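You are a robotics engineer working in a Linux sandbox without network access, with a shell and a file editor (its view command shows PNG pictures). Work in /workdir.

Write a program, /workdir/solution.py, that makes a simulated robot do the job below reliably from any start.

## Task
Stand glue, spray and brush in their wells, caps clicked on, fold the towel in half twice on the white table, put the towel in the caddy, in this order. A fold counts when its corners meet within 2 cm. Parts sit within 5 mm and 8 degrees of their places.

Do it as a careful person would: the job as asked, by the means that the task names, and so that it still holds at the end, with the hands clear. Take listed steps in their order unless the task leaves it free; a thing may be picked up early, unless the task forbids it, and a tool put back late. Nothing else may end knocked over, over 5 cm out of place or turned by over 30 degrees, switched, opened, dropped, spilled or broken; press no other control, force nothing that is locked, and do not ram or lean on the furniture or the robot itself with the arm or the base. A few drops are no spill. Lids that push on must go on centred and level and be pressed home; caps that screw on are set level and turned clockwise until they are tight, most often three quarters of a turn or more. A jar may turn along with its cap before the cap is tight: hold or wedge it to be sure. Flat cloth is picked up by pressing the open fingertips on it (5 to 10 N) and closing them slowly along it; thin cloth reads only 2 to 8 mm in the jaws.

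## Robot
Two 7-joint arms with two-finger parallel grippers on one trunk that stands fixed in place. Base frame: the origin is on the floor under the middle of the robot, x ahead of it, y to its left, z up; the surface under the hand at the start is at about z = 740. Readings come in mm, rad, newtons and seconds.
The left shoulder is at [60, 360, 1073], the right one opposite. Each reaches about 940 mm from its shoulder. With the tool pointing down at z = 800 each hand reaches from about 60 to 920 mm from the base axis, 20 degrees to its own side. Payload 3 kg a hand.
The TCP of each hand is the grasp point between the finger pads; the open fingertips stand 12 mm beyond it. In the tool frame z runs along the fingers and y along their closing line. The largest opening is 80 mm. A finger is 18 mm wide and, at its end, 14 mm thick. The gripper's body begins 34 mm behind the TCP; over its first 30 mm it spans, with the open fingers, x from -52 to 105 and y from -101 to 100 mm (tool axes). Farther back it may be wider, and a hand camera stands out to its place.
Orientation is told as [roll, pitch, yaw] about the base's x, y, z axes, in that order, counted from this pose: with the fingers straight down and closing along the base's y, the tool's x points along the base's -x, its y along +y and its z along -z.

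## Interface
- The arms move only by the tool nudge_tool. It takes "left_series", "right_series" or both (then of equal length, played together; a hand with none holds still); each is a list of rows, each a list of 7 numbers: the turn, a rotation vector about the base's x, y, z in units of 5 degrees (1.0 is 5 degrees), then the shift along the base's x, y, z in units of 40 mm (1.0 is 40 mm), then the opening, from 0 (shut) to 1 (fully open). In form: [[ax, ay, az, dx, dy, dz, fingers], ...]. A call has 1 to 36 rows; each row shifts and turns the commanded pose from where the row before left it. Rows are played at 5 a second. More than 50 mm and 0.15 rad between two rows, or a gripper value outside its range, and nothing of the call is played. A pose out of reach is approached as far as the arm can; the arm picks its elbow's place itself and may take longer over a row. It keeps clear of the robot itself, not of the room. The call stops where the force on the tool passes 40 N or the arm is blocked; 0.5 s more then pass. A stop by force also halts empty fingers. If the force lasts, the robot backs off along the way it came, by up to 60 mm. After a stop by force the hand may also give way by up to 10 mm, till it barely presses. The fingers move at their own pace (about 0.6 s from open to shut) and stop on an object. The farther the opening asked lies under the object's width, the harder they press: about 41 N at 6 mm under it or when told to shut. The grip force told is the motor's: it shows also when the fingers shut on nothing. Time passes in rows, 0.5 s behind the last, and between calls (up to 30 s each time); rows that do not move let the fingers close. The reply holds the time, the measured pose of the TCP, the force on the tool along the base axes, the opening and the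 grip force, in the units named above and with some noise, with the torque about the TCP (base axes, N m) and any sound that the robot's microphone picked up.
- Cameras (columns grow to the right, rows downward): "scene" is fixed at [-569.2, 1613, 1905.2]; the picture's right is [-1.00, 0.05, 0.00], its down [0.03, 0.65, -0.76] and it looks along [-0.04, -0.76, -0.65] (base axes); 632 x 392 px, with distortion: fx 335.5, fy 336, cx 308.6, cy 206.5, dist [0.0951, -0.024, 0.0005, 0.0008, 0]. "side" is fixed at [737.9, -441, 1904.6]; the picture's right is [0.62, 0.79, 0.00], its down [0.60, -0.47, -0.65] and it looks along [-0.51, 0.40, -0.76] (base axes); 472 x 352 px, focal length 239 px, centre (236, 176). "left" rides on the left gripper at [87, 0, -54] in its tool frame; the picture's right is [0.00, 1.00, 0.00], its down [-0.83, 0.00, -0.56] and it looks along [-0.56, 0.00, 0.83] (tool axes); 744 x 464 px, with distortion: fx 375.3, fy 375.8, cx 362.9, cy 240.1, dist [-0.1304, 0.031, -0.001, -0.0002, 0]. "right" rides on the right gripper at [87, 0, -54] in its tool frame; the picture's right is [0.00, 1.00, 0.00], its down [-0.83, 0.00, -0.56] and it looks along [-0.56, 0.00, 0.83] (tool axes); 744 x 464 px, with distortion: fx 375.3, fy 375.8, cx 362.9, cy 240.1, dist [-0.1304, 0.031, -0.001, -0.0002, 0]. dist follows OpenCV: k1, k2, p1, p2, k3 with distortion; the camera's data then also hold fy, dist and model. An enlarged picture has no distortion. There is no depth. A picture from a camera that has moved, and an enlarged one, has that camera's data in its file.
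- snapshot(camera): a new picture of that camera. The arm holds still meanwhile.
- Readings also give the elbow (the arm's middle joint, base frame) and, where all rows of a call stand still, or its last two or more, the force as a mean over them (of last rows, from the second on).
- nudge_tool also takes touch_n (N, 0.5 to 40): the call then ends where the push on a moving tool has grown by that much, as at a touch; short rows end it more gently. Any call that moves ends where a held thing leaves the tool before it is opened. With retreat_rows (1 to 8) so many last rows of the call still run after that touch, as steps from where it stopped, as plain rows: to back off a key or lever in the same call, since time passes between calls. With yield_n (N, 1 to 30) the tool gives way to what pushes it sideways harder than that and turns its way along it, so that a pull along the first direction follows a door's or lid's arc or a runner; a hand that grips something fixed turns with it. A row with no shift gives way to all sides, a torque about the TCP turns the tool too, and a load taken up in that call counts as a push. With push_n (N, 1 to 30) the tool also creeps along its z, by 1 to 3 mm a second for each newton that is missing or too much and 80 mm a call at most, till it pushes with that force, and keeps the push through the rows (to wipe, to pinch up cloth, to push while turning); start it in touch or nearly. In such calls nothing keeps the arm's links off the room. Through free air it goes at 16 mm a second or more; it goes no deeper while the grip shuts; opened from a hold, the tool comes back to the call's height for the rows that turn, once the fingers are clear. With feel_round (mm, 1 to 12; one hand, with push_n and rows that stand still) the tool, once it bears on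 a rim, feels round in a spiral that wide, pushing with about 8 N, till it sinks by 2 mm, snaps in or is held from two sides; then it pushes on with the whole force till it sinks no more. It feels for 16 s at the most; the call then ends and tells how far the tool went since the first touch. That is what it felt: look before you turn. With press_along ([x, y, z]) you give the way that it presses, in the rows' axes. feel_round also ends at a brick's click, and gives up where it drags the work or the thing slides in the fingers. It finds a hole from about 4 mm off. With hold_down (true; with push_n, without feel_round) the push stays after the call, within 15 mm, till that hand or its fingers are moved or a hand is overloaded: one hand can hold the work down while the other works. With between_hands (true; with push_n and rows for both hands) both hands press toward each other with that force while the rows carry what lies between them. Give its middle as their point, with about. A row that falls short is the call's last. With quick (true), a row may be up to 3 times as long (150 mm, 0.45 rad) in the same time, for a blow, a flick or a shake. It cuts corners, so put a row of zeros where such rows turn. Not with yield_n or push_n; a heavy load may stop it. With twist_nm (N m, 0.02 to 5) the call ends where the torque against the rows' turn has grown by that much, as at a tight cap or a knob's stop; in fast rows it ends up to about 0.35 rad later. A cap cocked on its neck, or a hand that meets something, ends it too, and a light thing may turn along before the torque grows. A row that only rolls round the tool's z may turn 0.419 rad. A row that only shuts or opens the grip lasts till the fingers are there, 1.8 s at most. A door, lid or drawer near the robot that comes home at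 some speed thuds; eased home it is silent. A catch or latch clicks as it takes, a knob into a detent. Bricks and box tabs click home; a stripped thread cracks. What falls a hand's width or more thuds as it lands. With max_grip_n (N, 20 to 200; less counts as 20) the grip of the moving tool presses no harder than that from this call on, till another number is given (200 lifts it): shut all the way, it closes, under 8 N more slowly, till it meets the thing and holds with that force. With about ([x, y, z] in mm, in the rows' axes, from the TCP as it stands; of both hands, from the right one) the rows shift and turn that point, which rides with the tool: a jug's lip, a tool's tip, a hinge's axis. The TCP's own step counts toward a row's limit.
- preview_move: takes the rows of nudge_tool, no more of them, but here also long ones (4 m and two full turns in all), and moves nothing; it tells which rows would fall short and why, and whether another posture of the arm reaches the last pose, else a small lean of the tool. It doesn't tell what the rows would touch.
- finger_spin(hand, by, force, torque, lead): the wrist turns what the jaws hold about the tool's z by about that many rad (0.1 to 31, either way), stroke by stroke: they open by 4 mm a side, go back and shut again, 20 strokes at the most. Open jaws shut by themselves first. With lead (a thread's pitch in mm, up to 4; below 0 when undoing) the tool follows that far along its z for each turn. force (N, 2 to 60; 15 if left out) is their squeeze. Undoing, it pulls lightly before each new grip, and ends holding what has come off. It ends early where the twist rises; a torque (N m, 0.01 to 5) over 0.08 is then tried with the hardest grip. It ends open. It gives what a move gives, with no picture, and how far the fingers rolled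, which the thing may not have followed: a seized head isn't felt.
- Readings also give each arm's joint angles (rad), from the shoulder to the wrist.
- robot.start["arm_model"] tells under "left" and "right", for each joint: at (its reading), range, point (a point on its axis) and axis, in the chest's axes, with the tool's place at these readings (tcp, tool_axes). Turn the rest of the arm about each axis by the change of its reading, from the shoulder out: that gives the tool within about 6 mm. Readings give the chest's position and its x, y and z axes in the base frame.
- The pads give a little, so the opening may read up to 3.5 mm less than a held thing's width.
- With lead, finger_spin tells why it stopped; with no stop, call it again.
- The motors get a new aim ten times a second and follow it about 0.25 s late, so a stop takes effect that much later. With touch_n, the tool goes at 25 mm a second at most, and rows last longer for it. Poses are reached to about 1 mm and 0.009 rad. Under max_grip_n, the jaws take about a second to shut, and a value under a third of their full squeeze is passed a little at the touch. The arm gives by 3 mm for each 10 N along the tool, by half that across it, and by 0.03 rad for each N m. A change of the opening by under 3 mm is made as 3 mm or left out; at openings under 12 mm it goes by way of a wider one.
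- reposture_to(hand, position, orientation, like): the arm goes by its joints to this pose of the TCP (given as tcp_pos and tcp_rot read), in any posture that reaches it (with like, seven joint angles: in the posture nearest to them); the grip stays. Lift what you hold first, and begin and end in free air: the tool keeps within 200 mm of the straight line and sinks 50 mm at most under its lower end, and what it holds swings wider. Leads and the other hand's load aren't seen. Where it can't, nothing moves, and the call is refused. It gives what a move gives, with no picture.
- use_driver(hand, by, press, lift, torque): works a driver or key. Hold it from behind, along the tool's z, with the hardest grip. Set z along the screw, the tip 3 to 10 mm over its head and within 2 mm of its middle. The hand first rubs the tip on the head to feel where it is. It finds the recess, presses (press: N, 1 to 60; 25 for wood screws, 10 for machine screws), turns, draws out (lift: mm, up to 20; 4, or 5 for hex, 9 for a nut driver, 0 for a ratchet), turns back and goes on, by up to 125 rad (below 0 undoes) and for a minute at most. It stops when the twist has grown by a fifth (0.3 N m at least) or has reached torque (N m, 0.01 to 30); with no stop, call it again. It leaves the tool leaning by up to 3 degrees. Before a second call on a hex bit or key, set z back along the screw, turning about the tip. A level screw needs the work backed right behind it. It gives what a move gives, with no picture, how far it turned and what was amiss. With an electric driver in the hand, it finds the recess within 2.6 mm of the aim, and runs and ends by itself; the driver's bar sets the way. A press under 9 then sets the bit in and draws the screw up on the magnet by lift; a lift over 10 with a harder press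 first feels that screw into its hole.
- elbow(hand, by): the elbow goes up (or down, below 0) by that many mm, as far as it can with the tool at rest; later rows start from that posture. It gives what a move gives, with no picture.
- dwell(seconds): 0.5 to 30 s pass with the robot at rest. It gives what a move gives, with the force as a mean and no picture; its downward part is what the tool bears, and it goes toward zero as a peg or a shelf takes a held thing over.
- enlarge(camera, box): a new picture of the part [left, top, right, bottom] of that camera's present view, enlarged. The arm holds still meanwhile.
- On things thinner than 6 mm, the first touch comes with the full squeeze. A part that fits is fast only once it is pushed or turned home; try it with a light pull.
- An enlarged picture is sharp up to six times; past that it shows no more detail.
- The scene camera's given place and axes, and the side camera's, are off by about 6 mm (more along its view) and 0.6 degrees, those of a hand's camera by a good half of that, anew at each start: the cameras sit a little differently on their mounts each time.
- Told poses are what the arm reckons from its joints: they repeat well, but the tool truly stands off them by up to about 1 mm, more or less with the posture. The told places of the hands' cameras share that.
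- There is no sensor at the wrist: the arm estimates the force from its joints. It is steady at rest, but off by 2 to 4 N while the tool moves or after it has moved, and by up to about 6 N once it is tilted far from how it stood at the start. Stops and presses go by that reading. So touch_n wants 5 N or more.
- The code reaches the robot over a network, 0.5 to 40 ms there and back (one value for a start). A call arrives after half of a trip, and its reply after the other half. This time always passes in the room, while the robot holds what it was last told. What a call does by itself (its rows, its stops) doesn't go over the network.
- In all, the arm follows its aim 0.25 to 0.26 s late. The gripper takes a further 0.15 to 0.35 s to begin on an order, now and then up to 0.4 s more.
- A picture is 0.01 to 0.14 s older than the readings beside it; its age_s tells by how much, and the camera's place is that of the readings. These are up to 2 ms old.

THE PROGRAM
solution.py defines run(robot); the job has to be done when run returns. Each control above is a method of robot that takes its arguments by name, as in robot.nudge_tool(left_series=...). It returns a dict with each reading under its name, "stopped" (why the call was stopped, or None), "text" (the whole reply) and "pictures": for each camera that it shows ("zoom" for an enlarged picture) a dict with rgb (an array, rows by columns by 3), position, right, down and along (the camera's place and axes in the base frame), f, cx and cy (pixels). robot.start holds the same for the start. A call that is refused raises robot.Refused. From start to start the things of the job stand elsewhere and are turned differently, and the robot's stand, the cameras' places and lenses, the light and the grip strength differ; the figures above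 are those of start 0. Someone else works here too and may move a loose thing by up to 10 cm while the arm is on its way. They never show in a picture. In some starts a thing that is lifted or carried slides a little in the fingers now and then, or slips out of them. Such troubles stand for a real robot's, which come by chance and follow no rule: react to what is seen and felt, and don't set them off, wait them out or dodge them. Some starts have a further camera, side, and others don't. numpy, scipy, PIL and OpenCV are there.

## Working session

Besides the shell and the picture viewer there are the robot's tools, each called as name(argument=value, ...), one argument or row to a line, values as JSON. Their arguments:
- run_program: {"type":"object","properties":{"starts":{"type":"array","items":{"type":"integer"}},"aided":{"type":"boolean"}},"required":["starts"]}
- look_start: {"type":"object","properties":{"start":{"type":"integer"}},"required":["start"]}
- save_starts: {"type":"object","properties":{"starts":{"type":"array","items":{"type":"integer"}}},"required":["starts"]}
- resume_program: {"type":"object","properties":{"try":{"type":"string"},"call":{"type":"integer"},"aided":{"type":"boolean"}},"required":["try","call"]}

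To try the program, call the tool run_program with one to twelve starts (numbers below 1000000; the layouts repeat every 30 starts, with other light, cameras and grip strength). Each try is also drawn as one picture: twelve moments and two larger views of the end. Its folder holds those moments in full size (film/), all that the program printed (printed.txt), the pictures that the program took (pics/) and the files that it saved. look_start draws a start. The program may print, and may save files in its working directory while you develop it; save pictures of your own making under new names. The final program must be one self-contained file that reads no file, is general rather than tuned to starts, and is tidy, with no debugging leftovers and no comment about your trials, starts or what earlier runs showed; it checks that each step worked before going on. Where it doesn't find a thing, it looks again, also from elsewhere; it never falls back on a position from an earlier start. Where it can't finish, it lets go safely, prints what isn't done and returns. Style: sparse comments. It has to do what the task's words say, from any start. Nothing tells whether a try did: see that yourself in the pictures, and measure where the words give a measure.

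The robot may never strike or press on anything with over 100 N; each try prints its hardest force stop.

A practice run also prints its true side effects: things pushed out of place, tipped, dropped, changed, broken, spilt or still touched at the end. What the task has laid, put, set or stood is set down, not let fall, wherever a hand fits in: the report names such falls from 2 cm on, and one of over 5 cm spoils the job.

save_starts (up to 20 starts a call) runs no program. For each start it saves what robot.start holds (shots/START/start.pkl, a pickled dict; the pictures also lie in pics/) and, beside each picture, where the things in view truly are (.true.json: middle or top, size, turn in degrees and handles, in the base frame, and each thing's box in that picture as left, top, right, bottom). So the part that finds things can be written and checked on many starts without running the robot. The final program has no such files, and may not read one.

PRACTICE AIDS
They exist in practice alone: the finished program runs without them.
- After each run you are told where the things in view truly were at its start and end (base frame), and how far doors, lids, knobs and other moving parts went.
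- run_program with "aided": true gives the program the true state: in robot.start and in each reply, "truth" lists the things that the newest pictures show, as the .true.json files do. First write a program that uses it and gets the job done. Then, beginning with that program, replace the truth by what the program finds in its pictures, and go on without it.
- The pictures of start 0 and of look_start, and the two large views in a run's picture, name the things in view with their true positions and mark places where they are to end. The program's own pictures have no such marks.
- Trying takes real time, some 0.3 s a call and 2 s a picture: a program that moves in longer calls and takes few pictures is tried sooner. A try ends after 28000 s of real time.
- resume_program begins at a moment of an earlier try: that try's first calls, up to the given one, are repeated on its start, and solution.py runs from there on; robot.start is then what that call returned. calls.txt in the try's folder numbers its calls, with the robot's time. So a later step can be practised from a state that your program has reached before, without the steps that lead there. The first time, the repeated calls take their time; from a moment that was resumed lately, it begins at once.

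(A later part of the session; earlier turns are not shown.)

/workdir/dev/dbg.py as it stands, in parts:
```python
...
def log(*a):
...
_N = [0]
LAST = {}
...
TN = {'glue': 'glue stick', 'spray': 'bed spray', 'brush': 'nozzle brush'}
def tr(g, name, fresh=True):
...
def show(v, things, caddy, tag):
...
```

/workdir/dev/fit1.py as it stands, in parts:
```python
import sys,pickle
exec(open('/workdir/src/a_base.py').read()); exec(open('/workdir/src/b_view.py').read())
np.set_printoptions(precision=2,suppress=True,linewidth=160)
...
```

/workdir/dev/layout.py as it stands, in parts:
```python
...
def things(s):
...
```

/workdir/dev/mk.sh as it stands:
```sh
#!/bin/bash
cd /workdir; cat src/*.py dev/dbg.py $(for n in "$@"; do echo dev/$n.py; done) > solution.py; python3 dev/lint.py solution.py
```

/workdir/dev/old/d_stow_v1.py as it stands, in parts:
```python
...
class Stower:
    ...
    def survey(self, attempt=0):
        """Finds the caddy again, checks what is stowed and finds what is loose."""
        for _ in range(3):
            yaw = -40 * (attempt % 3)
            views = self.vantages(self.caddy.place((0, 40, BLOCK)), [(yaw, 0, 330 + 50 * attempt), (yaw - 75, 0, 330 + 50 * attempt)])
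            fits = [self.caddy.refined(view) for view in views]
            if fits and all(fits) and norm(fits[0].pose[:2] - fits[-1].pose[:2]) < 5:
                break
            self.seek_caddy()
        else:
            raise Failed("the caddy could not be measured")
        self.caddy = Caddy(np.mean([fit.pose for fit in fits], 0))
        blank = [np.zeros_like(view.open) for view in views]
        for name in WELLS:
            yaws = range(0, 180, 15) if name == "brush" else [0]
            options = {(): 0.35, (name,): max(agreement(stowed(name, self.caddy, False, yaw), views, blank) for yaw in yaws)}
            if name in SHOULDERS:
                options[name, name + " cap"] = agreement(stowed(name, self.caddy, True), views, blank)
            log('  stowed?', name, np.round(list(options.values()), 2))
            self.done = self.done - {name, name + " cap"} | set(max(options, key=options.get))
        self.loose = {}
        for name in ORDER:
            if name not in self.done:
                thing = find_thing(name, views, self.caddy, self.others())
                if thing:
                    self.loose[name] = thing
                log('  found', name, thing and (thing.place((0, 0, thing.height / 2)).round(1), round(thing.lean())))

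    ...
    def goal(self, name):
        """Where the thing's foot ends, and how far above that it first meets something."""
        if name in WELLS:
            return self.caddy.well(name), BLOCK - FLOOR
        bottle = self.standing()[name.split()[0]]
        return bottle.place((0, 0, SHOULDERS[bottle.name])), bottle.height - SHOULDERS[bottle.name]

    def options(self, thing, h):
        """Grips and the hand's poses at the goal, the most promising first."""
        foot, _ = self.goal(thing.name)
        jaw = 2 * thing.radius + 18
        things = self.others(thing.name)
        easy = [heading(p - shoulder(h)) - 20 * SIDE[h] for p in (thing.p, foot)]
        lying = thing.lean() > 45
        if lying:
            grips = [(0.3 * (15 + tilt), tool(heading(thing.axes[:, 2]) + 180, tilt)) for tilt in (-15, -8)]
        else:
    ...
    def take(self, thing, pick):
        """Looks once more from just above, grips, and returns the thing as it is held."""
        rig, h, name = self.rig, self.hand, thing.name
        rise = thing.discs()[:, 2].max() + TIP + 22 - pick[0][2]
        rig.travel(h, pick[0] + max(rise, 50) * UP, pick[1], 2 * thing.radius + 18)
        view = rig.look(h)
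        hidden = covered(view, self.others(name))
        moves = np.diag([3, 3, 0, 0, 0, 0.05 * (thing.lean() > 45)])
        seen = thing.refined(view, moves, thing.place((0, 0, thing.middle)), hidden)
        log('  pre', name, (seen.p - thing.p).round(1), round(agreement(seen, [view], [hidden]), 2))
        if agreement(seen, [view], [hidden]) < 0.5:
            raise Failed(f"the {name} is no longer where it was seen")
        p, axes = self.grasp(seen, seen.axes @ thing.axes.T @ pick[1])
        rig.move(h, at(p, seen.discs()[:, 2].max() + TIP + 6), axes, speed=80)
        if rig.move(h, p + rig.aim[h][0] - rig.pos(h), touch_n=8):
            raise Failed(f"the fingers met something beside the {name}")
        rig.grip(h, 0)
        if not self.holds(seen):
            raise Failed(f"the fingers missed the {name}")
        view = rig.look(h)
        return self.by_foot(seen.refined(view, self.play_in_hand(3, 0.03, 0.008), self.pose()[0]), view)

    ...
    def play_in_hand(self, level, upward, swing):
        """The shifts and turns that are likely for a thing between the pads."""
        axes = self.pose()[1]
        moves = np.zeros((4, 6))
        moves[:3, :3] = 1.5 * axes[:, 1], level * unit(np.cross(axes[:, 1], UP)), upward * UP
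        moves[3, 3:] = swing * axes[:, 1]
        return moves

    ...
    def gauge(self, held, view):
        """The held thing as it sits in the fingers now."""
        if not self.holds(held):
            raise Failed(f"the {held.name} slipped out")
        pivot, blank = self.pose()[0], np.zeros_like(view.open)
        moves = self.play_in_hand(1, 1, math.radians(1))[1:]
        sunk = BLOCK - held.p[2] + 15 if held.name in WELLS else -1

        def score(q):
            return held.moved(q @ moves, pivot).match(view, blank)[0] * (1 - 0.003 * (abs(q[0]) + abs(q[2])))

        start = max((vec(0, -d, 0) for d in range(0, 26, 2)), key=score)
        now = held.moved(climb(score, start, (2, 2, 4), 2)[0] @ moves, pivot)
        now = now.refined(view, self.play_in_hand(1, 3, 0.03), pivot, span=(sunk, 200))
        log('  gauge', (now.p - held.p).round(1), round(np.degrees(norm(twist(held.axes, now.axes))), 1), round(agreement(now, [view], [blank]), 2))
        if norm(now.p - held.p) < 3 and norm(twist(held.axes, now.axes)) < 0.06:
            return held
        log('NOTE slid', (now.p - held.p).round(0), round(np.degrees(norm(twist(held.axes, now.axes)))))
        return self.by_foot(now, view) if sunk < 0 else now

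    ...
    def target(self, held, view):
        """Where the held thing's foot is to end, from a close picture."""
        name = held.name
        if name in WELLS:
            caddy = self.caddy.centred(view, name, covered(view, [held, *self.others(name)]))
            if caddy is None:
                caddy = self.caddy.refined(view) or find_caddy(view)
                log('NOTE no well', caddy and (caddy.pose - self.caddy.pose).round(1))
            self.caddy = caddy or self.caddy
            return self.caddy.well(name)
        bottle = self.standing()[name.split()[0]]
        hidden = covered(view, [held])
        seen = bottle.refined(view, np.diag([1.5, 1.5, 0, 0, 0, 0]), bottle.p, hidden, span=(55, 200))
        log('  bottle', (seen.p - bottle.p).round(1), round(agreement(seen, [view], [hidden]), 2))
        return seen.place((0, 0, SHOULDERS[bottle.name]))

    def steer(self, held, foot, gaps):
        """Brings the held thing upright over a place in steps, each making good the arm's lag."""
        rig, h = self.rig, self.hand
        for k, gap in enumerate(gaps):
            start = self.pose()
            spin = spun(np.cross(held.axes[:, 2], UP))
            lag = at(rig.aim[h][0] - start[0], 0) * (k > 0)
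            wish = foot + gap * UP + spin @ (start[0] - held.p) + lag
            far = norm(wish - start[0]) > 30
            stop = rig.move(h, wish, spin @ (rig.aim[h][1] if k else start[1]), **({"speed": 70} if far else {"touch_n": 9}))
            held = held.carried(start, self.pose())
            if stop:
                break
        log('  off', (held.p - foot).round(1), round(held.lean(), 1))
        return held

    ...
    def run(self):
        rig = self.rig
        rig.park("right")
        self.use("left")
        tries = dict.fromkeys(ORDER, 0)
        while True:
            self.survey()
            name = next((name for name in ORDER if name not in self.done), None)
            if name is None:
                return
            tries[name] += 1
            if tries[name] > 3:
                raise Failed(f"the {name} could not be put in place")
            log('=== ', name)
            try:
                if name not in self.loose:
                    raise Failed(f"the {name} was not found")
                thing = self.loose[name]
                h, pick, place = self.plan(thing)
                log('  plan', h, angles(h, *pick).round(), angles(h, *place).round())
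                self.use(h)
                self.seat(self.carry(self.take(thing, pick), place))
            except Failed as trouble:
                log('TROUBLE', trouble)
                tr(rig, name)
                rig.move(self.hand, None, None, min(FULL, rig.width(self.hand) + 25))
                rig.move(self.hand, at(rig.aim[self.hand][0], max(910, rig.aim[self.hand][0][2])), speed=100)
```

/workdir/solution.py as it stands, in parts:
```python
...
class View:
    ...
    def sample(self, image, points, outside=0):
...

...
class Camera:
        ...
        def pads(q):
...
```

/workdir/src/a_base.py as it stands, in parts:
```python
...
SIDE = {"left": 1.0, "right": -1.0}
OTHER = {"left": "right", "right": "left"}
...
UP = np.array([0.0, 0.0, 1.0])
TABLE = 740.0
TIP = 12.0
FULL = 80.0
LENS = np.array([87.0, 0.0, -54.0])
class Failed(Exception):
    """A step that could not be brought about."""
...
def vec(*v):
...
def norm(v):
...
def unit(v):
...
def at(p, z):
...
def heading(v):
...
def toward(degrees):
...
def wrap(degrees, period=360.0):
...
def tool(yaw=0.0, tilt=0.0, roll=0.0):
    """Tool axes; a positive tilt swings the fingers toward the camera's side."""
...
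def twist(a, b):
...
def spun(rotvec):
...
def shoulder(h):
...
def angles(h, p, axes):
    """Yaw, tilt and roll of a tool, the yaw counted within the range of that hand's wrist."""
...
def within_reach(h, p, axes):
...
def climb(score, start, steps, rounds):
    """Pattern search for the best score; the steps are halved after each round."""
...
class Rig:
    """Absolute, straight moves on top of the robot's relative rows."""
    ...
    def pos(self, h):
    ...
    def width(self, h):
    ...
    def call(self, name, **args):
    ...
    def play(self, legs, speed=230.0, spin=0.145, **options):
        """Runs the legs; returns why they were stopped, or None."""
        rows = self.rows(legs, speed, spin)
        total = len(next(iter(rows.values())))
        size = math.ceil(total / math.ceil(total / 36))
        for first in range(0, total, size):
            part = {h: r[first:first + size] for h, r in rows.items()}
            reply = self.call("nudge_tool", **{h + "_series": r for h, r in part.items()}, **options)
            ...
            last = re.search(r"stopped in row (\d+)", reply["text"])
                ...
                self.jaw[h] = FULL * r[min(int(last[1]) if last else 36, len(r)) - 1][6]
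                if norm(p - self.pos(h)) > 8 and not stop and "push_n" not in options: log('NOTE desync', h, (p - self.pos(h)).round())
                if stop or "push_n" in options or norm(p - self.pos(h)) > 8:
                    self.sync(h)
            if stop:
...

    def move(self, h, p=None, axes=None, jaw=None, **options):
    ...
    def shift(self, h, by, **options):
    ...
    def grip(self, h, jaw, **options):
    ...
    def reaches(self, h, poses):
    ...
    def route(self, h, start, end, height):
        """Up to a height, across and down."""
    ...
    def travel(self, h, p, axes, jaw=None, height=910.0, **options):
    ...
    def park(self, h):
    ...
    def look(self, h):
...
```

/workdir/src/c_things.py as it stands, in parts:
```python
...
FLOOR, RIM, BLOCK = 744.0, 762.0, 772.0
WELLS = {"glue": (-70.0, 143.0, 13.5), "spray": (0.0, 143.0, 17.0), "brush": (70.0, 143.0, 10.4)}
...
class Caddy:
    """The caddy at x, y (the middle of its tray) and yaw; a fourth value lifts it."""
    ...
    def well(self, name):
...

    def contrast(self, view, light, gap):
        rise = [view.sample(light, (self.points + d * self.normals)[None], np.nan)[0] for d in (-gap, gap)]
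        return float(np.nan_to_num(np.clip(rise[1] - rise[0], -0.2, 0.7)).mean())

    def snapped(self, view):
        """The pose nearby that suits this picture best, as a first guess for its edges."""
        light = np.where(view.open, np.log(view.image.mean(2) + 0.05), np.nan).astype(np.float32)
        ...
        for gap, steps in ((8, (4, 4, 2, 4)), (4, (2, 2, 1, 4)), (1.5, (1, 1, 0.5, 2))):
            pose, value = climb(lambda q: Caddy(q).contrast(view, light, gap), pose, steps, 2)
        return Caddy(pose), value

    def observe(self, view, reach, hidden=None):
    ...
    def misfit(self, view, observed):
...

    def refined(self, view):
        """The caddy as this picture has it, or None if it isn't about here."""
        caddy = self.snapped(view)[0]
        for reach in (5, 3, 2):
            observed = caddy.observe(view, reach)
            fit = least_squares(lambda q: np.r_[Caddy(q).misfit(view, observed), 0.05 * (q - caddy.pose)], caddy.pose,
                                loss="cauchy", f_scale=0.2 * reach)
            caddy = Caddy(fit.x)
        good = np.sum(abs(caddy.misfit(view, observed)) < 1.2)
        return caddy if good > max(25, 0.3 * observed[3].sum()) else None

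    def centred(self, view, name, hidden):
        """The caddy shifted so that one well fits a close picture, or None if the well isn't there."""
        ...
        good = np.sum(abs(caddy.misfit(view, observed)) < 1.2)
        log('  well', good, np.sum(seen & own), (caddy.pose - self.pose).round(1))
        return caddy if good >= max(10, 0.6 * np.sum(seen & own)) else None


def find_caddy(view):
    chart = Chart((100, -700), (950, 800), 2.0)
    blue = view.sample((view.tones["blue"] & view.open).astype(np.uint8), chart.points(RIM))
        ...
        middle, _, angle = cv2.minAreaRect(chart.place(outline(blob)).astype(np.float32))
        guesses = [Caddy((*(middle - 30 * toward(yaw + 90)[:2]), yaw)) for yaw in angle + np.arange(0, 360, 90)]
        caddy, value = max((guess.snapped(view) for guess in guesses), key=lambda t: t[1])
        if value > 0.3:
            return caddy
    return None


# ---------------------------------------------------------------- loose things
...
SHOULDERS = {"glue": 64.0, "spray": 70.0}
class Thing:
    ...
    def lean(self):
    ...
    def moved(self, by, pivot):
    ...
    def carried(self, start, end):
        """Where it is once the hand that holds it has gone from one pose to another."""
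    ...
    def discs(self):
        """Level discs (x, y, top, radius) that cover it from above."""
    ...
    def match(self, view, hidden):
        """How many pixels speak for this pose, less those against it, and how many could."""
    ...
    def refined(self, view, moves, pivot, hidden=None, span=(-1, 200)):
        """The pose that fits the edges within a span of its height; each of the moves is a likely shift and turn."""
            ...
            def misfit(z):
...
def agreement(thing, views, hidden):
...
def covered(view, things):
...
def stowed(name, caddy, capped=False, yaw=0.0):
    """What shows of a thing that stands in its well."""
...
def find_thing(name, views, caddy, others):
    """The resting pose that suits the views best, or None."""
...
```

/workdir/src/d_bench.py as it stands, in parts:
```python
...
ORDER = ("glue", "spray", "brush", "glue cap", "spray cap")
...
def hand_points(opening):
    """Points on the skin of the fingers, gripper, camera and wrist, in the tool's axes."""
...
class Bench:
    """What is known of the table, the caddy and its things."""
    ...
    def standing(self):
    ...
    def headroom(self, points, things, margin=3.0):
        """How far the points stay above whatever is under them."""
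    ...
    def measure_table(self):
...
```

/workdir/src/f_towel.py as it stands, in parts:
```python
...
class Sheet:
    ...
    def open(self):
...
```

View /workdir/view/a.png

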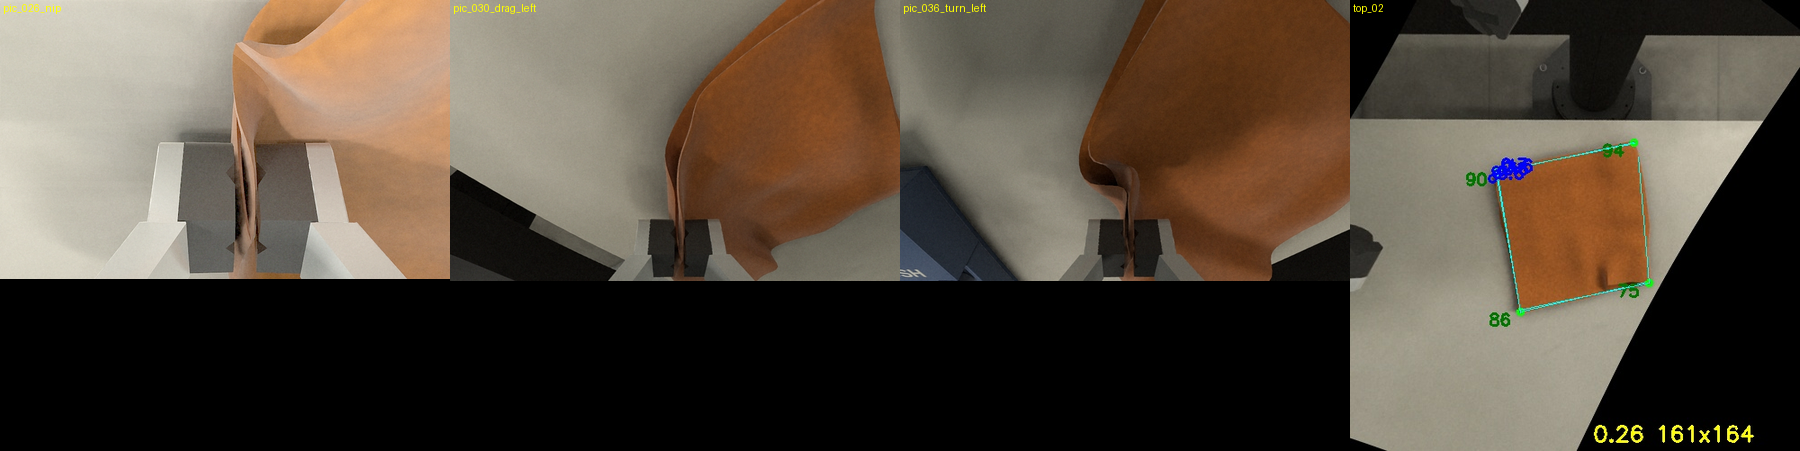

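```bash
cd /workdir; ls runs | grep "^018"; grep -v "^#" runs/018_start1/log.txt | cut -c1-150 | head -90; grep -h "heard" runs/018_start1/log.txt | cut -c1-250
```

```text
018_start1
018_start10
018_start11
018_start12
018_start13
018_start14
018_start2
018_start3
018_start5
018_start6
018_start7
018_start8
  stowed? glue [ 0.35 -0.84 -1.01]
  stowed? spray [ 0.35 -0.91 -1.01]
  stowed? brush [ 0.35 -1.  ]
  found glue (array([379.5, 236.9, 785.8]), 0)
  found spray (array([452.2, 137.2, 792. ]), 0)
  found brush (array([511.7, 256.9, 751.6]), 90)
  found glue cap (array([501.5, 173.4, 757.4]), 0)
  found spray cap (array([427.6, 271.5, 760. ]), 0)
===  glue
  plan left [-86.   0.   0.] [-91.   0.   0.]
  pre glue [ 0.2 -0.4  0. ] 0.77
  gauge [-0.3 -1.  -1.1] 0.9 0.81
  well 29 29 [0.6 0.  0. ]
  off [-0.1 -0.  32.1] 0.2
  left -0.1
  stowed? glue [ 0.35  0.72 -0.41]
  stowed? spray [ 0.35 -0.91 -1.01]
  stowed? brush [ 0.35 -1.  ]
  found spray (array([452.6, 138.1, 792. ]), 0)
  found brush (array([511.7, 257. , 751.6]), 90)
  found glue cap (array([500.8, 173.1, 757.4]), 0)
  found spray cap (array([428. , 272.4, 760. ]), 0)
===  spray
  plan left [-49.   0.   0.] [-58.   0.   0.]
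  pre spray [-0.5  0.7  0. ] 0.83
  gauge [ 0.7 -0.6 -1.2] 0.9 0.8
  well 22 22 [0.6 0.  0. ]
  off [-0.8 -0.  31.4] 0.1
  left -0.1
  stowed? glue [ 0.35  0.72 -0.41]
  stowed? spray [ 0.35  0.72 -0.49]
  stowed? brush [ 0.35 -1.  ]
  found brush (array([511.7, 256.9, 751.6]), 90)
  found glue cap (array([500.6, 173.4, 757.4]), 0)
  found spray cap (array([428.7, 272.2, 760. ]), 0)
===  brush
  plan left [-52. -15.  -0.] [35. 75. -0.]
  pre brush [-0.3 -2.   0. ] 0.87
  gauge [-0.6 -1.   3.4] 1.1 0.49
NOTE slid [-1. -1.  3.] 1
  well 16 16 [-0.2 -0.2  0. ]
  off [-0.2  0.  31. ] 0.5
  left 2.3
  stowed? glue [ 0.35  0.73 -0.4 ]
  stowed? spray [ 0.35  0.74 -0.48]
  stowed? brush [0.35 0.72]
  found glue cap (array([500.5, 173.4, 757.4]), 0)
  found spray cap (array([428.5, 272.1, 760. ]), 0)
===  glue cap
  plan left [-58.   0.   0.] [-61.   0.   0.]
  pre glue cap [-0.1  1.1  0. ] 0.89
  gauge [-0.4  0.9  1.3] 0.6 0.96
  bottle [ 0.5 -0.5  0. ] 0.87
  off [-0.1  1.4 22.1] 0.3
  left 0.3
  left -1.0
  stowed? glue [ 0.35 -0.17  0.76]
  stowed? spray [ 0.35  0.73 -0.5 ]
  stowed? brush [0.35 0.71]
  found spray cap (array([428.4, 271.9, 760. ]), 0)
===  spray cap
  plan left [-48.   0.   0.] [-58.   0.   0.]
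  pre spray cap [-0.5  0.2  0. ] 0.86
  gauge [ 0.1 -0.1  0. ] 0.4 0.86
  bottle [ 0.3 -0.1  0. ] 0.85
  off [-0.8 -0.2 29.7] 0.2
  left 0.8
  stowed? glue [ 0.35 -0.18  0.75]
  stowed? spray [ 0.35 -0.53  0.77]
  stowed? brush [0.35 0.71]
#83 nudge_tool w1.7 t111.9 | L [388.0, 78.7, 828.0] r[0, 0, -61] F[-0.4, -1.0, 14.8] w25.5 g28 !! heard: snap
#102 nudge_tool w5.1 t136.5 | L [345.7, 133.9, 841.3] r[0, 0, -58] F[0.0, 1.0, 0.7] w32.3 g29 !! heard: snap / stopped in row 9 (left hand): the force on the tool changed by as much as was asked; the commanded pose now lies on the row's line, as far 
```

```bash
cd /workdir; cat dev/layout.py | head -20; python3 - <<'E'
exec(open('/workdir/dev/layout.py').read().split("if __name__")[0])
for s in range(30):
    T=things(s); c=[u for u in T if u['name']=='caddy' and 'top' in u][0]; a=math.radians(c['yaw']); R=np.array([[math.cos(a),math.sin(a)],[-math.sin(a),math.cos(a)]])
    line='%2d yaw %4d '%(s,c['yaw'])
    for n in ('glue stick','bed spray','nozzle brush','glue cap','spray cap'):
        t=[u for u in T if u['name']==n]
        if not t: line+=' | ?'; continue
        t=t[0]; p=R@(np.array(t['centre'][:2])-c['top'][:2]); line+=' | %4d %4d %3d'%(*p,t['centre'][2]-744)+(' a%4d'%((t['yaw']-c['yaw']+180)%360-180) if n=='nozzle brush' else '')
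    print(line)
E
```

```text
import json,glob,numpy as np,cv2,math
def things(s):
    out={}
    for f in sorted(glob.glob(f'/workdir/shots/{s}/pics/*.true.json')):
        d=json.load(open(f))
        for t in (d if isinstance(d,list) else d.get('things',d)):
            out.setdefault((t['name'],tuple(t.get('top',t.get('centre',[0])))),t)
    return list(out.values())
if __name__=='__main__':
    for t in things(0): print({k:v for k,v in t.items() if k!='box'})
 0 yaw    7  |   62   54  42 |  -60   55  48 |    0  -62   8 a  90 |  -60   -4  13 |   61   -4  16
 1 yaw  127  |   62   54  42 |  -59   55  48 |   -1  -62   8 a  90 |  -60   -4  13 |   62   -5  16
 2 yaw -133  |   62   55  42 |  -59   55  48 |    0  -62   8 a  90 |  -60   -4  13 |   62   -4  16
 3 yaw    8  |   62   54  42 |  -59   55  48 |    0  -62   8 a  90 | ? |   61   -4  16
 4 yaw  -97  |   61   54  42 |  -60   55  48 |    0  -62   8 a  90 | ? |   62   -5  16
 5 yaw  141  |   61   56  42 |  -60   55  48 |    0  -61   8 a  90 |  -60   -5  13 |   62   -3  16
 6 yaw   84  |   61   55  42 |  -60   55  48 |    0  -62   8 a  90 |  -59   -5  13 |   61   -4  16
 7 yaw  165  |   61   54  42 |  -59   55  48 |    0  -63   8 a  90 |  -59   -4  13 |   62   -5  16
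 8 yaw    1  |   62   54  42 |  -59   56  48 |   -1  -62   8 a  90 |  -60   -3  13 |   61   -5  16
 9 yaw   85  |   62   54  42 |  -59   56  48 |    0  -62   8 a  90 |  -59   -4  13 |   62   -5  16
10 yaw  174  |   62   54  42 |  -60   55  48 |   -1  -63   8 a  90 |  -59   -4  13 |   61   -5  16
11 yaw  -14  |   61   55  42 |  -60   55  48 |    0  -63   8 a  90 | ? |   61   -4  16
12 yaw -128  |   60   55  42 |  -60   54  48 |    0  -62   8 a  90 |  -60   -5  13 |   62   -4  16
13 yaw  -21  |   62   55  42 |  -59   55  48 |    0  -63   8 a  90 |  -60   -4  13 |   61   -5  16
14 yaw   69  |   62   55  42 |  -59   55  48 |    0  -63   8 a  90 |  -59   -4  13 |   61   -5  16
15 yaw   13  |   62   55  42 |  -60   54  48 |    0  -62   8 a  90 |  -60   -5  13 |   61   -4  16
16 yaw  -14  |   61   54  42 |  -60   55  48 |    0  -63   8 a  90 |  -60   -4  13 |   61   -5  16
17 yaw  156  |   62   54  42 |  -59   55  48 |   -1  -63   8 a  90 |  -60   -3  13 |   61   -5  16
18 yaw   75  |   61   55  42 |  -61   54  48 |    0  -63   8 a  90 |  -60   -5  13 |   61   -4  16
19 yaw  163  |   62   55  42 |  -59   54  48 |    0  -62   8 a  90 |  -59   -4  13 |   61   -4  16
20 yaw -176  |   61   54  42 |  -59   55  48 |   -1  -63   8 a  90 |  -60   -4  13 |   61   -5  16
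21 yaw -127  |   62   55  42 |  -60   54  48 |    0  -62   8 a  90 |  -59   -5  13 |   62   -4  16
22 yaw   84  |   61   54  42 |  -60   55  48 |    0  -62   8 a  90 |  -59   -5  13 |   61   -4  16
23 yaw  163  |   62   55  42 |  -59   55  48 |    0  -62   8 a  90 |  -60   -4  13 |   62   -5  16
24 yaw  -20  |   61   55  42 |  -60   54  48 |    0  -62   8 a  90 |  -59   -4  13 |   61   -5  16
25 yaw  -99  |   62   55  42 |  -59   55  48 |    0  -62   8 a  90 |  -60   -4  13 |   62   -4  16
26 yaw  -96  |   61   54  42 |  -60   55  48 |    0  -63   8 a  90 |  -60   -5  13 |   61   -4  16
27 yaw  104  |   62   54  42 |  -59   55  48 |    0  -62   8 a  90 |  -59   -4  13 |   62   -5  16
28 yaw  137  |   61   54  42 |  -60   54  48 |    0  -63   8 a  90 |  -60   -5  13 |   61   -5  16
29 yaw  155  |   61   55  42 |  -60   54  48 |    0  -63   8 a  90 |  -60   -5  13 |   62   -5  16
```

```bash
cd /workdir; for s in 2 5 6 7 8 11 14; do echo "== $s"; grep -v "^#" runs/018_start$s/log.txt | grep "===\|NOTE\|TROUBLE\|TRUE\|left F\|CRASH\|FAIL" | cut -c1-120 | tr '\n' ';'; echo; cat runs/018_start$s/printed.txt | tail -2; done
```

```text
== 2
===  glue;NOTE slid [-1.  2.  3.] 2;===  spray;===  brush;TROUBLE the brush is no longer where it was seen;===  brush;TROUBLE the brush is no longer where it was seen;===  brush;TROUBLE the brush is no longer where it was seen;FAILED the brush could not be put in place;
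FAILED the brush could not be put in place
== 5
===  glue;===  spray;===  brush;FAILED the caddy was not found;
FAILED the caddy was not found
== 6
===  glue;===  spray;===  brush;NOTE slid [-3. -3.  1.] 3;  left F 30.1;===  brush;TROUBLE the brush was not found;===  brush;TROUBLE the brush was not found;FAILED the brush could not be put in place;
FAILED the brush could not be put in place
== 7
===  glue;===  spray;===  brush;NOTE slid [2. 6. 3.] 5;  left F 30.2;===  brush;TROUBLE no way to take the brush to its place;===  brush;TROUBLE no way to take the brush to its place;FAILED the brush could not be put in place;
FAILED the brush could not be put in place
== 8
===  glue;===  spray;===  brush;TROUBLE no way to take the brush to its place;===  brush;TROUBLE no way to take the brush to its place;===  brush;TROUBLE no way to take the brush to its place;FAILED the brush could not be put in place;
FAILED the brush could not be put in place
== 11
===  glue;NOTE slid [-1.  2.  3.] 0;  left F 3.1;===  spray;TROUBLE the left hand was stopped on its way: stopped in row 5 (left hand): the held thing left the tool; the commanded ;===  spray;NOTE slid [-2.  1.  3.] 0;===  brush;TROUBLE the brush slipped out;===  brush;TROUBLE no way to take the brush to its place;===  brush;TROUBLE no way to take the brush to its place;FAILED the brush could not be put in place;
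FAILED the brush could not be put in place
== 14
===  glue;===  spray;TROUBLE the left hand was stopped on its way: stopped in row 4 (left hand): the held thing left the tool; the commanded ;===  spray;===  brush;NOTE slid [-3. -5.  3.] 4;  left F 4.6;===  glue cap;===  spray cap;FAILED the caddy was not found;
FAILED the caddy was not found
```

```bash
cd /workdir; python3 - <<'E'
import re
p='src/c_things.py'; s=open(p).read()
s=s.replace('''    def contrast(self, view, light, gap):
        rise = [view.sample(light, (self.points + d * self.normals)[None], np.nan)[0] for d in (-gap, gap)]
        return float(np.nan_to_num(np.clip(rise[1] - rise[0], -0.2, 0.7)).mean())
''','''    def contrast(self, view, light, gap):
        """How well the outer edges show, and how well those of the wells do."""
        rise = [view.sample(light, (self.points + d * self.normals)[None], np.nan)[0] for d in (-gap, gap)]
        rise = np.nan_to_num(np.clip(rise[1] - rise[0], -0.2, 0.7))
        return float(rise[~self.IN_WELL].mean()), float(rise[self.IN_WELL].mean())
''')
s=s.replace('''            pose, value = climb(lambda q: Caddy(q).contrast(view, light, gap), pose, steps, 2)
        return Caddy(pose), value
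''','''            pose, _ = climb(lambda q: np.dot(Caddy(q).contrast(view, light, gap), (1, 0.5)), pose, steps, 2)
        return Caddy(pose), Caddy(pose).contrast(view, light, 2)
''')
s=s.replace('''    def refined(self, view):
        """The caddy as this picture has it, or None if it isn't about here."""
        caddy = self.snapped(view)[0]
        for reach in (5, 3, 2):
            observed = caddy.observe(view, reach)
''','''    def refined(self, view, taken=()):
        """The caddy as this picture has it, or None if it isn't about here."""
        caddy = self.snapped(view)[0]
        hidden = covered(view, [stowed(name, caddy, name in SHOULDERS) for name in WELLS if name in taken])
        for reach in (5, 3, 2):
            observed = caddy.observe(view, reach, hidden)
''')
s=s.replace('''        good = np.sum(abs(caddy.misfit(view, observed)) < 1.2)
        return caddy if good > max(25, 0.3 * observed[3].sum()) else None
''','''        good = np.sum((abs(caddy.misfit(view, observed)) < 1.5) & ~self.IN_WELL[observed[2]])
        log('  caddy', good, np.sum(observed[3] & ~self.IN_WELL), caddy.pose.round(1))  #D
        return caddy if good > max(20, 0.45 * np.sum(observed[3] & ~self.IN_WELL)) else None
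''')
s=s.replace("(caddy.pose - self.pose).round(1))\n        return caddy if good >= max(10","(caddy.pose - self.pose).round(1))  #D\n        return caddy if good >= max(10")
s=s.replace('''def find_caddy(view):
''','''def find_caddy(view, last=None):
    """The empty wells tell which way round it stands; once they are taken, its last pose does."""
''')
s=s.replace('''for yaw in angle + np.arange(0, 360, 90)]
        caddy, value = max((guess.snapped(view) for guess in guesses), key=lambda t: t[1])
        if value > 0.3:
            return caddy
''','''for yaw in angle + np.arange(0, 360, 90)
                   if last is None or abs(wrap(yaw - last.pose[2])) <= 90]
        caddy, (outer, wells) = max((guess.snapped(view) for guess in guesses), key=lambda t: sum(t[1]))
        log('  find', round(outer, 2), round(wells, 2), caddy.pose.round())  #D
        if outer > 0.3 and (last or wells > 0.2):
            return caddy
''')
open(p,'w').write(s)
p='src/a_base.py'; s=open(p).read()
s=s.replace("(p - self.pos(h)).round())\n","(p - self.pos(h)).round())  #D\n")
open(p,'w').write(s)
E
cat >> src/d_bench.py <<'E'

    def vantages(self, h, target, wishes):
        """Pictures of a place, for each wish (yaw, tilt, distance) from as near that yaw as the arm allows."""
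        rig, views, used = self.rig, [], []
        for yaw, tilt, distance in wishes:
            for change in (0, -30, 30, -60, 60, -90, -120, 90):
                axes = tool(SIDE[h] * (yaw + change), tilt)
                p = target - distance * axes @ vec(-0.45, 0, 0.89) - axes @ LENS
                fresh = all(abs(yaw + change - a) > 50 or tilt != b for a, b in used)
                if fresh and 300 < norm((p - shoulder(h))[:2]) < 760 and rig.reaches(h, rig.route(h, rig.aim[h], (p, axes), 910)):
                    rig.travel(h, p, axes, FULL)
                    views.append(rig.look(h))
                    used.append((yaw + change, tilt))
                    break
        return views

    def seek_caddy(self, h):
        places = [self.caddy.place((0, 30, 0))] if self.caddy else []
        for p in places + [(470, 180), (540, 380), (500, -50), (620, 200), (400, 450), (500, -300)]:
            for view in self.vantages(h, at(p, TABLE), [(0, 28, 500)]):
                caddy = find_caddy(view, self.caddy if self.done else None)
                if caddy:
                    self.caddy = caddy
                    return
        raise Failed("the caddy was not found")

    def measure_caddy(self, h, distance=330, yaw=0):
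        """Fixes the caddy's pose from two close pictures, and returns them."""
        for attempt in range(4):
            if attempt or not self.caddy:
                self.seek_caddy(h)
            wishes = [(yaw - 25 * attempt - more, 0, distance + 15 * attempt) for more in (0, 75)]
            views = self.vantages(h, self.caddy.place((0, 40, BLOCK)), wishes)
            poses = [fit.pose for view in views if (fit := self.caddy.refined(view, self.done))]
            if len(poses) >= (1 if attempt else 2) and norm(poses[0][:2] - poses[-1][:2]) < 5:
                self.caddy = Caddy(np.mean(poses, 0))
                return views
        raise Failed("the caddy could not be measured")
E
cat > src/e_stow.py <<'E'


# ---------------------------------------------------------------- glue, spray, brush and caps

GRIP_HEIGHT = {"glue": 55.0, "spray": 66.0, "brush": 62.0, "glue cap": 21.0, "spray cap": 26.0}


class Stower:
    def __init__(self, bench):
        self.bench, self.rig, self.hand = bench, bench.rig, "left"
        self.pressed = set()

    # ------------------------------------------------------------ looking

    def use(self, h):
        if h != self.hand:
            self.rig.park(self.hand)
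            self.hand = h

    def survey(self, attempt=0):
        """Finds the caddy again, checks what is stowed and finds what is loose."""
        bench = self.bench
        views = bench.measure_caddy(self.hand, 330 + 40 * min(attempt, 3), -40 * (attempt % 3))
        blank = [np.zeros_like(view.open) for view in views]
        for name in WELLS:
            yaws = range(0, 180, 15) if name == "brush" else [0]
            options = {(): 0.3, (name,): max(agreement(stowed(name, bench.caddy, False, yaw), views, blank) for yaw in yaws)}
            if name in SHOULDERS:
                options[name, name + " cap"] = agreement(stowed(name, bench.caddy, True), views, blank)
            log('  stowed?', name, np.round(list(options.values()), 2))  #D
            bench.done = bench.done - {name, name + " cap"} | set(max(options, key=options.get))
        self.pressed &= bench.done
        bench.loose = {}
        for name in ORDER:
            if name not in bench.done:
                self.find(name, views)

    def find(self, name, views):
        thing = find_thing(name, views, self.bench.caddy, self.bench.things())
        if thing:
            self.bench.loose[name] = thing
        log('  found', name, thing and (thing.place((0, 0, thing.height / 2)).round(1), round(thing.lean())))  #D

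    def search(self, name):
        """Looks round the caddy for a thing that isn't in it."""
        bench = self.bench
        for way in (0, 90, 180, 270):
            if name not in bench.loose:
                p = bench.caddy.place(at(vec(0, 30, 0) + 170 * toward(way), TABLE))
                self.find(name, bench.vantages(self.hand, p, [(0, 15, 400)]))
        if name not in bench.loose:
            raise Failed(f"the {name} was not found")
        return bench.loose[name]

    # ------------------------------------------------------------ planning

    def grasp(self, thing, axes):
        """The hand's pose for a grip on the thing with these axes."""
        p = thing.place((0, 0, GRIP_HEIGHT[thing.name]))
        if thing.lean() > 45:
            lowest = (hand_points(0)[:, 2] > -11) * (hand_points(0) @ axes[2])
            rise = max(0, thing.p[2] - thing.radius + 2 - lowest.min() - p[2])
            p = p - axes[:, 2] * rise / -axes[2, 2]
        return p, axes

    def goal(self, name):
        """Where the thing's foot ends, and how far above that it first meets something."""
        if name in WELLS:
            return self.bench.caddy.well(name), BLOCK - FLOOR
        bottle = self.bench.standing()[name.split()[0]]
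        return bottle.place((0, 0, SHOULDERS[bottle.name])), bottle.height - SHOULDERS[bottle.name]

    def options(self, thing, h):
        """Grips and the hand's poses at the goal, the most promising first."""
        room = self.bench.room
        foot, _ = self.goal(thing.name)
        jaw = 2 * thing.radius + 18
        things = self.bench.things(thing.name)
        easy = [heading(p - shoulder(h)) - 20 * SIDE[h] for p in (thing.p, foot)]
        lying = thing.lean() > 45
        if lying:
            grips = [(0.3 * (15 + tilt), tool(heading(thing.axes[:, 2]) + 180, tilt)) for tilt in (-15, -8, -2)]
        else:
            grips = [(abs(a) / 60, tool(easy[0] + a)) for a in range(-105, 106, 15)]
        found = []
        for cost, axes in grips:
            pick = self.grasp(thing, axes)
            rooms = [room(pick, jaw, things, margin) for margin in (2, 9)]
            if rooms[0] < 1 or not within_reach(h, at(pick[0], 850), axes):
                continue
            cost += 2 * (rooms[1] < 1)
            yaw, tilt, _ = angles(h, *pick)
            for a in range(-180, 180, 15) if lying else range(-105, 106, 15):
                end = tool(easy[1] + a, tilt + 90 * lying)
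                place = (foot + end @ axes.T @ (pick[0] - thing.p), end)
                strain = abs(wrap(easy[1] + a - heading(foot - shoulder(h)))) if lying else abs(a)
                if not lying or strain < 125:
                    found.append((cost + (abs(strain - 70) / 30 if lying else strain / 60 + abs(easy[1] + a - yaw) / 60), pick, place))
        things = [other for other in things if other.name != thing.name.split()[0]]
        for strict in (True, False):
            for _, pick, place in sorted(found, key=lambda option: option[0]):
                if (room(place, jaw, things, 9) > 5) == strict and room(place, jaw, things) > 2:
                    yield pick, place

    def plan(self, thing):
        rig = self.rig
        for h in (self.hand, OTHER[self.hand]):
            for pick, place in itertools.islice(self.options(thing, h), 24):
                self.use(h)
                if rig.reaches(h, rig.route(h, rig.aim[h], pick, 910) + rig.route(h, pick, place, 880)):
                    log('  plan', h, angles(h, *pick).round(), angles(h, *place).round())  #D
                    return pick, place
        raise Failed(f"there is no way to take the {thing.name} to its place")

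    # ------------------------------------------------------------ handling

    def pose(self):
        return self.rig.pose(self.hand)

    def take(self, thing, pick):
        """Looks once more from just above, grips, and returns the thing as it is held."""
        rig, h, name = self.rig, self.hand, thing.name
        rise = thing.discs()[:, 2].max() + TIP + 22 - pick[0][2]
        rig.travel(h, pick[0] + max(rise, 50) * UP, pick[1], 2 * thing.radius + 18)
        view = rig.look(h)
        hidden = covered(view, [other for other in self.bench.things(name) if other.height > thing.height or other.lean() < 45])
        moves = np.diag([3, 3, 0, 0, 0, 0.05 * (thing.lean() > 45)])
        seen = thing.refined(view, moves, thing.place((0, 0, thing.middle)), hidden)
        log('  pre', name, (seen.p - thing.p).round(1), round(agreement(seen, [view], [hidden]), 2)); cmp(rig, seen); show(view, [seen], None, 'pre')  #D
        if agreement(seen, [view], [hidden]) < 0.5:
            raise Failed(f"the {name} is no longer where it was seen")
        p, axes = self.grasp(seen, seen.axes @ thing.axes.T @ pick[1])
        rig.move(h, at(p, seen.discs()[:, 2].max() + TIP + 6), axes, speed=80)
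        if rig.move(h, p + rig.aim[h][0] - rig.pos(h), touch_n=8):
            raise Failed(f"the fingers met something beside the {name}")
        rig.grip(h, 0)
        if not self.holds(seen):
            raise Failed(f"the fingers missed the {name}")
        view = rig.look(h)
        held = self.by_foot(seen.refined(view, self.play_in_hand(3, 0.03, 0.008), self.pose()[0]), view)
        cmp(rig, held); show(view, [held], None, 'held')  #D
        return held

    def holds(self, thing):
        return -4 < self.rig.width(self.hand) - 2 * thing.radius < 2.5

    def play_in_hand(self, level, upward, swing):
        """The shifts and turns that are likely for a thing between the pads."""
        axes = self.pose()[1]
        moves = np.zeros((4, 6))
        moves[:3, :3] = 1.5 * axes[:, 1], level * unit(np.cross(axes[:, 1], UP)), upward * UP
        moves[3, 3:] = swing * axes[:, 1]
        return moves

    def by_foot(self, held, view):
        return held.refined(view, np.c_[held.axes[:, :2].T, np.zeros((2, 3))], held.p, span=(-1, 12))

    def gauge(self, held, view):
        """The held thing as it sits in the fingers now."""
        if not self.holds(held):
            raise Failed(f"the {held.name} slipped out")
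        pivot, blank = self.pose()[0], np.zeros_like(view.open)
        moves = self.play_in_hand(1, 1, math.radians(1))[1:]
        sunk = BLOCK - held.p[2] + 15 if held.name in WELLS else -1

        def score(q):
            return held.moved(q @ moves, pivot).match(view, blank)[0] * (1 - 0.003 * (abs(q[0]) + abs(q[2])))

        start = max((vec(0, -d, 0) for d in range(0, 26, 2)), key=score)
        now = held.moved(climb(score, start, (2, 2, 4), 2)[0] @ moves, pivot)
        now = now.refined(view, self.play_in_hand(1, 3, 0.03), pivot, span=(sunk, 200))
        log('  gauge', (now.p - held.p).round(1), round(np.degrees(norm(twist(held.axes, now.axes))), 1), round(agreement(held, [view], [blank]), 2), round(agreement(now, [view], [blank]), 2)); cmp(self.rig, held); show(view, [held], self.bench.caddy, 'hover')  #D
        if held.p[2] - now.p[2] < 4 and norm(twist(held.axes, now.axes)) < 0.12:
            return held
        log('NOTE slid', (now.p - held.p).round(0), round(np.degrees(norm(twist(held.axes, now.axes))))); cmp(self.rig, now)  #D
        return self.by_foot(now, view) if sunk < 0 else now

    def carry(self, held, end):
        """Takes it to a pose of the hand, as low as is safe."""
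        rig, h, start = self.rig, self.hand, self.pose()
        things = self.bench.things(held.name)
        for height in np.arange(max(start[0][2] + 15, end[0][2]), 950, 10):
            poses = rig.route(h, start, end, height)
            steps = [(a[0] + f * (b[0] - a[0]), spun(f * twist(a[1], b[1])) @ a[1])
                     for a, b in zip(poses, poses[1:]) for f in np.linspace(0, 1, 7) if a[0][2] == b[0][2]]
            if all(self.bench.headroom(self.skin(held, pose), things, 8) > 20 for pose in steps) and rig.reaches(h, poses):
                break
        rig.travel(h, *end, height=height, speed=130, spin=0.11)
        return held.carried(start, self.pose())

    def skin(self, held, pose):
        """Points on the hand and on what it holds, were the hand at this pose."""
        body = held.carried(self.pose(), pose).place(np.vstack([corners for _, corners in held.parts]))
        return np.vstack([pose[0] + hand_points(2 * held.radius) @ pose[1].T, body])

    def hover(self, held, place):
        """A pose from which the camera sees both the held thing and its place."""
        p, axes = place[0] + (self.goal(held.name)[1] + 26) * UP, place[1]
        if axes[2, 2] < -0.7:
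            return p, axes
        return max(((p + d * axes[:, 1] - 65 * at(axes[:, 2], 0), axes) for d in (-55, 55)),
                   key=lambda pose: self.bench.headroom(self.skin(held, pose), self.bench.things(held.name), 15))

    def target(self, held, view):
        """Where the held thing's foot is to end, from a close picture."""
        bench, name = self.bench, held.name
        if name in WELLS:
            caddy = bench.caddy.centred(view, name, covered(view, [held, *bench.things(name)]))
            if caddy is None:
                caddy = bench.caddy.refined(view, bench.done) or find_caddy(view, bench.caddy)
                log('NOTE no well', caddy and (caddy.pose - bench.caddy.pose).round(1))  #D
            bench.caddy = caddy or bench.caddy
            return bench.caddy.well(name)
        bottle = bench.standing()[name.split()[0]]
        hidden = covered(view, [held])
        seen = bottle.refined(view, np.diag([1.5, 1.5, 0, 0, 0, 0]), bottle.p, hidden, span=(55, 200))
        log('  bottle', (seen.p - bottle.p).round(1), round(agreement(seen, [view], [hidden]), 2))  #D
        return seen.place((0, 0, SHOULDERS[bottle.name]))

    def steer(self, held, foot, gaps):
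        """Brings the held thing upright over a place in steps, each making good the arm's lag."""
        rig, h = self.rig, self.hand
        for k, gap in enumerate(gaps):
            start = self.pose()
            spin = spun(np.cross(held.axes[:, 2], UP))
            lag = at(rig.aim[h][0] - start[0], 0) * (k > 0)
            wish = foot + gap * UP + spin @ (start[0] - held.p) + lag
            far = norm(wish - start[0]) > 30
            stop = rig.move(h, wish, spin @ (rig.aim[h][1] if k else start[1]), **({"speed": 70} if far else {"touch_n": 9}))
            held = held.carried(start, self.pose())
            if stop:
                break
        log('  off', (held.p - foot).round(1), round(held.lean(), 1)); cmp(rig, held, True)  #D
        return held

    def lower(self, held, foot, force):
        rig, h, start = self.rig, self.hand, self.pose()
        rig.shift(h, (foot[2] - held.p[2] - 0.3 * force) * UP, touch_n=force, speed=20 if force < 10 else 10)
        log('  left', round(held.carried(start, self.pose()).p[2] - foot[2], 1))  #D
        return held.carried(start, self.pose())

    def insert(self, held):
        """Feels the held thing into its place; returns it and whether it went in."""
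        rig, h, name = self.rig, self.hand, held.name
        view = rig.look(h)
        held = self.gauge(held, view)
        foot, entry = self.target(held, view), self.goal(name)[1]
        clicks = rig.clicks
        held = self.lower(self.steer(held, foot, (entry + 17, entry + 9, entry + 3)), foot, 9)
        if held.p[2] > foot[2] + 4 and rig.clicks == clicks:
            held = self.gauge(held, rig.look(h))
        if held.p[2] > foot[2] + 6 and rig.clicks == clicks:
            start = self.pose()
            rig.play([{h: (), "rows": 10}], push_n=8, feel_round=5, press_along=[0, 0, -1])
            held = held.carried(start, self.pose())
            log('NOTE felt', round(held.p[2] - foot[2], 1))  #D
        inside = held.p[2] < foot[2] + entry - 8 or rig.clicks > clicks
        for force in (14, 22) if inside and name not in WELLS else ():
            if rig.clicks == clicks:
                held = self.lower(held, foot, force)
        if rig.clicks > clicks:
            self.pressed.add(name)
        return held, inside

    def release(self, held):
        rig, h = self.rig, self.hand
        rig.play([{h: (None, None, 2 * held.radius + 12), "rows": 3, "slow": True}])
        if held.name == "brush" and held.lean() < 45:
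            rig.grip(h, 2 * held.radius + 26)
        rig.move(h, at(rig.aim[h][0], 900), speed=100)

    def stow(self, thing):
        rig = self.rig
        pick, place = self.plan(thing)
        held = self.take(thing, pick)
        for _ in range(3):
            held, inside = self.insert(self.carry(held, self.hover(held, place)))
            if inside:
                return self.release(held)
            start = self.pose()
            rig.shift(self.hand, 25 * UP, speed=60)
            held = held.carried(start, self.pose())
        self.carry(held, (pick[0] + 30 * UP, pick[1]))
        rig.move(self.hand, pick[0], touch_n=7)
        self.release(thing)

    def press_home(self, name):
        """Presses a cap that hasn't clicked with the shut fingertips."""
        rig, h, bench = self.rig, self.hand, self.bench
        bottle = bench.standing()[name.split()[0]]
        p = bottle.place((0, 0, bottle.height + TIP))
        for a in (0, -30, 30, -60, 60):
            axes = tool(heading(p - shoulder(h)) - 20 * SIDE[h] + a)
            if rig.reaches(h, rig.route(h, rig.aim[h], (p, axes), 910)):
                rig.travel(h, p + 20 * UP, axes, 0)
                clicks = rig.clicks
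                for force in (14, 30):
                    if rig.clicks == clicks:
                        rig.move(h, p - 0.35 * force * UP, touch_n=force, speed=15)
                log('NOTE pressed', rig.clicks - clicks, (rig.pos(h) - p).round(1))  #D
                if rig.clicks > clicks or rig.pos(h)[2] < p[2] + 1.5:
                    self.pressed.add(name)
                return rig.move(h, at(p, 910))
        raise Failed(f"the {name} is out of reach")

    def run(self):
        rig, bench = self.rig, self.bench
        rig.park(OTHER[self.hand])
        tries = dict.fromkeys(ORDER, 0)
        name = ORDER[0]
        while True:
            self.survey(tries[name] * (name not in bench.done))
            name = next((name for name in ORDER if name not in bench.done or name not in {*WELLS, *self.pressed}), None)
            if name is None:
                return
            tries[name] += 1
            if tries[name] > 6:
                raise Failed(f"the {name} could not be put in place")
            log('=== ', name)  #D
            try:
                self.press_home(name) if name in bench.done else self.stow(self.search(name))
                bench.done.add(name)
            except Failed as trouble:
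                log('TROUBLE', trouble); tr(rig, name)  #D
                rig.grip(self.hand, min(FULL, rig.width(self.hand) + 25))
                rig.move(self.hand, at(rig.aim[self.hand][0], max(910, rig.aim[self.hand][0][2])), speed=100)
E
cat >> dev/dbg.py <<'E'
def cmp(g, thing, well=False):
    if 'truth' not in g.robot.start: return
    g.call('snapshot', camera='scene'); t = LAST.get(TN.get(thing.name, thing.name))
    if t: log('   ERR', thing.name, (thing.place((0, 0, (thing.height + thing.parts[0][1][:, 2].min()) / 2)) - t['centre']).round(1), 'lean', round(thing.lean(), 1), 'true', t.get('tilt'), t.get('up', ''))
E
cat > dev/e46.py <<'E'
def main(robot):
    g = Rig(robot); b = Bench(g)
    g.travel('left', vec(430, 280, 1000), tool(-90), FULL, height=930); g.look('left')
    b.measure_table(); Stower(b).run(); log('STOWED at call', _N[0], g.read['time'])
E
sed -i 's/^ORDER = .*/&/' src/d_bench.py; bash dev/mk.sh tw2 hf e40b e46; python3 -c "
import json;d=json.load(open('shots/0/pics/000_scene.true.json'));print([t for t in (d if isinstance(d,list) else d['things']) if 'brush' in t['name'] or 'glue' in t['name']])"
```

```text
[{'name': 'glue stick', 'centre': [535.0, 191.0, 786.0], 'size': [26.0, 26.0, 84.0], 'yaw': 7.0, 'tilt': 0, 'foot_top_z': [744.0, 828.0], 'box': [72, 189, 84, 205]}, {'name': 'nozzle brush', 'centre': [487.0, 67.0, 752.0], 'size': [30.0, 16.0, 103.0], 'yaw': 97.0, 'tilt': 90, 'foot_top_z': [744.0, 760.0], 'box': [89, 184, 112, 190]}, {'name': 'glue cap', 'centre': [421.0, 117.0, 757.0], 'size': [26.0, 26.0, 27.0], 'yaw': 7.0, 'tilt': 0, 'foot_top_z': [744.0, 771.0], 'box': [106, 189, 113, 196]}]
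```

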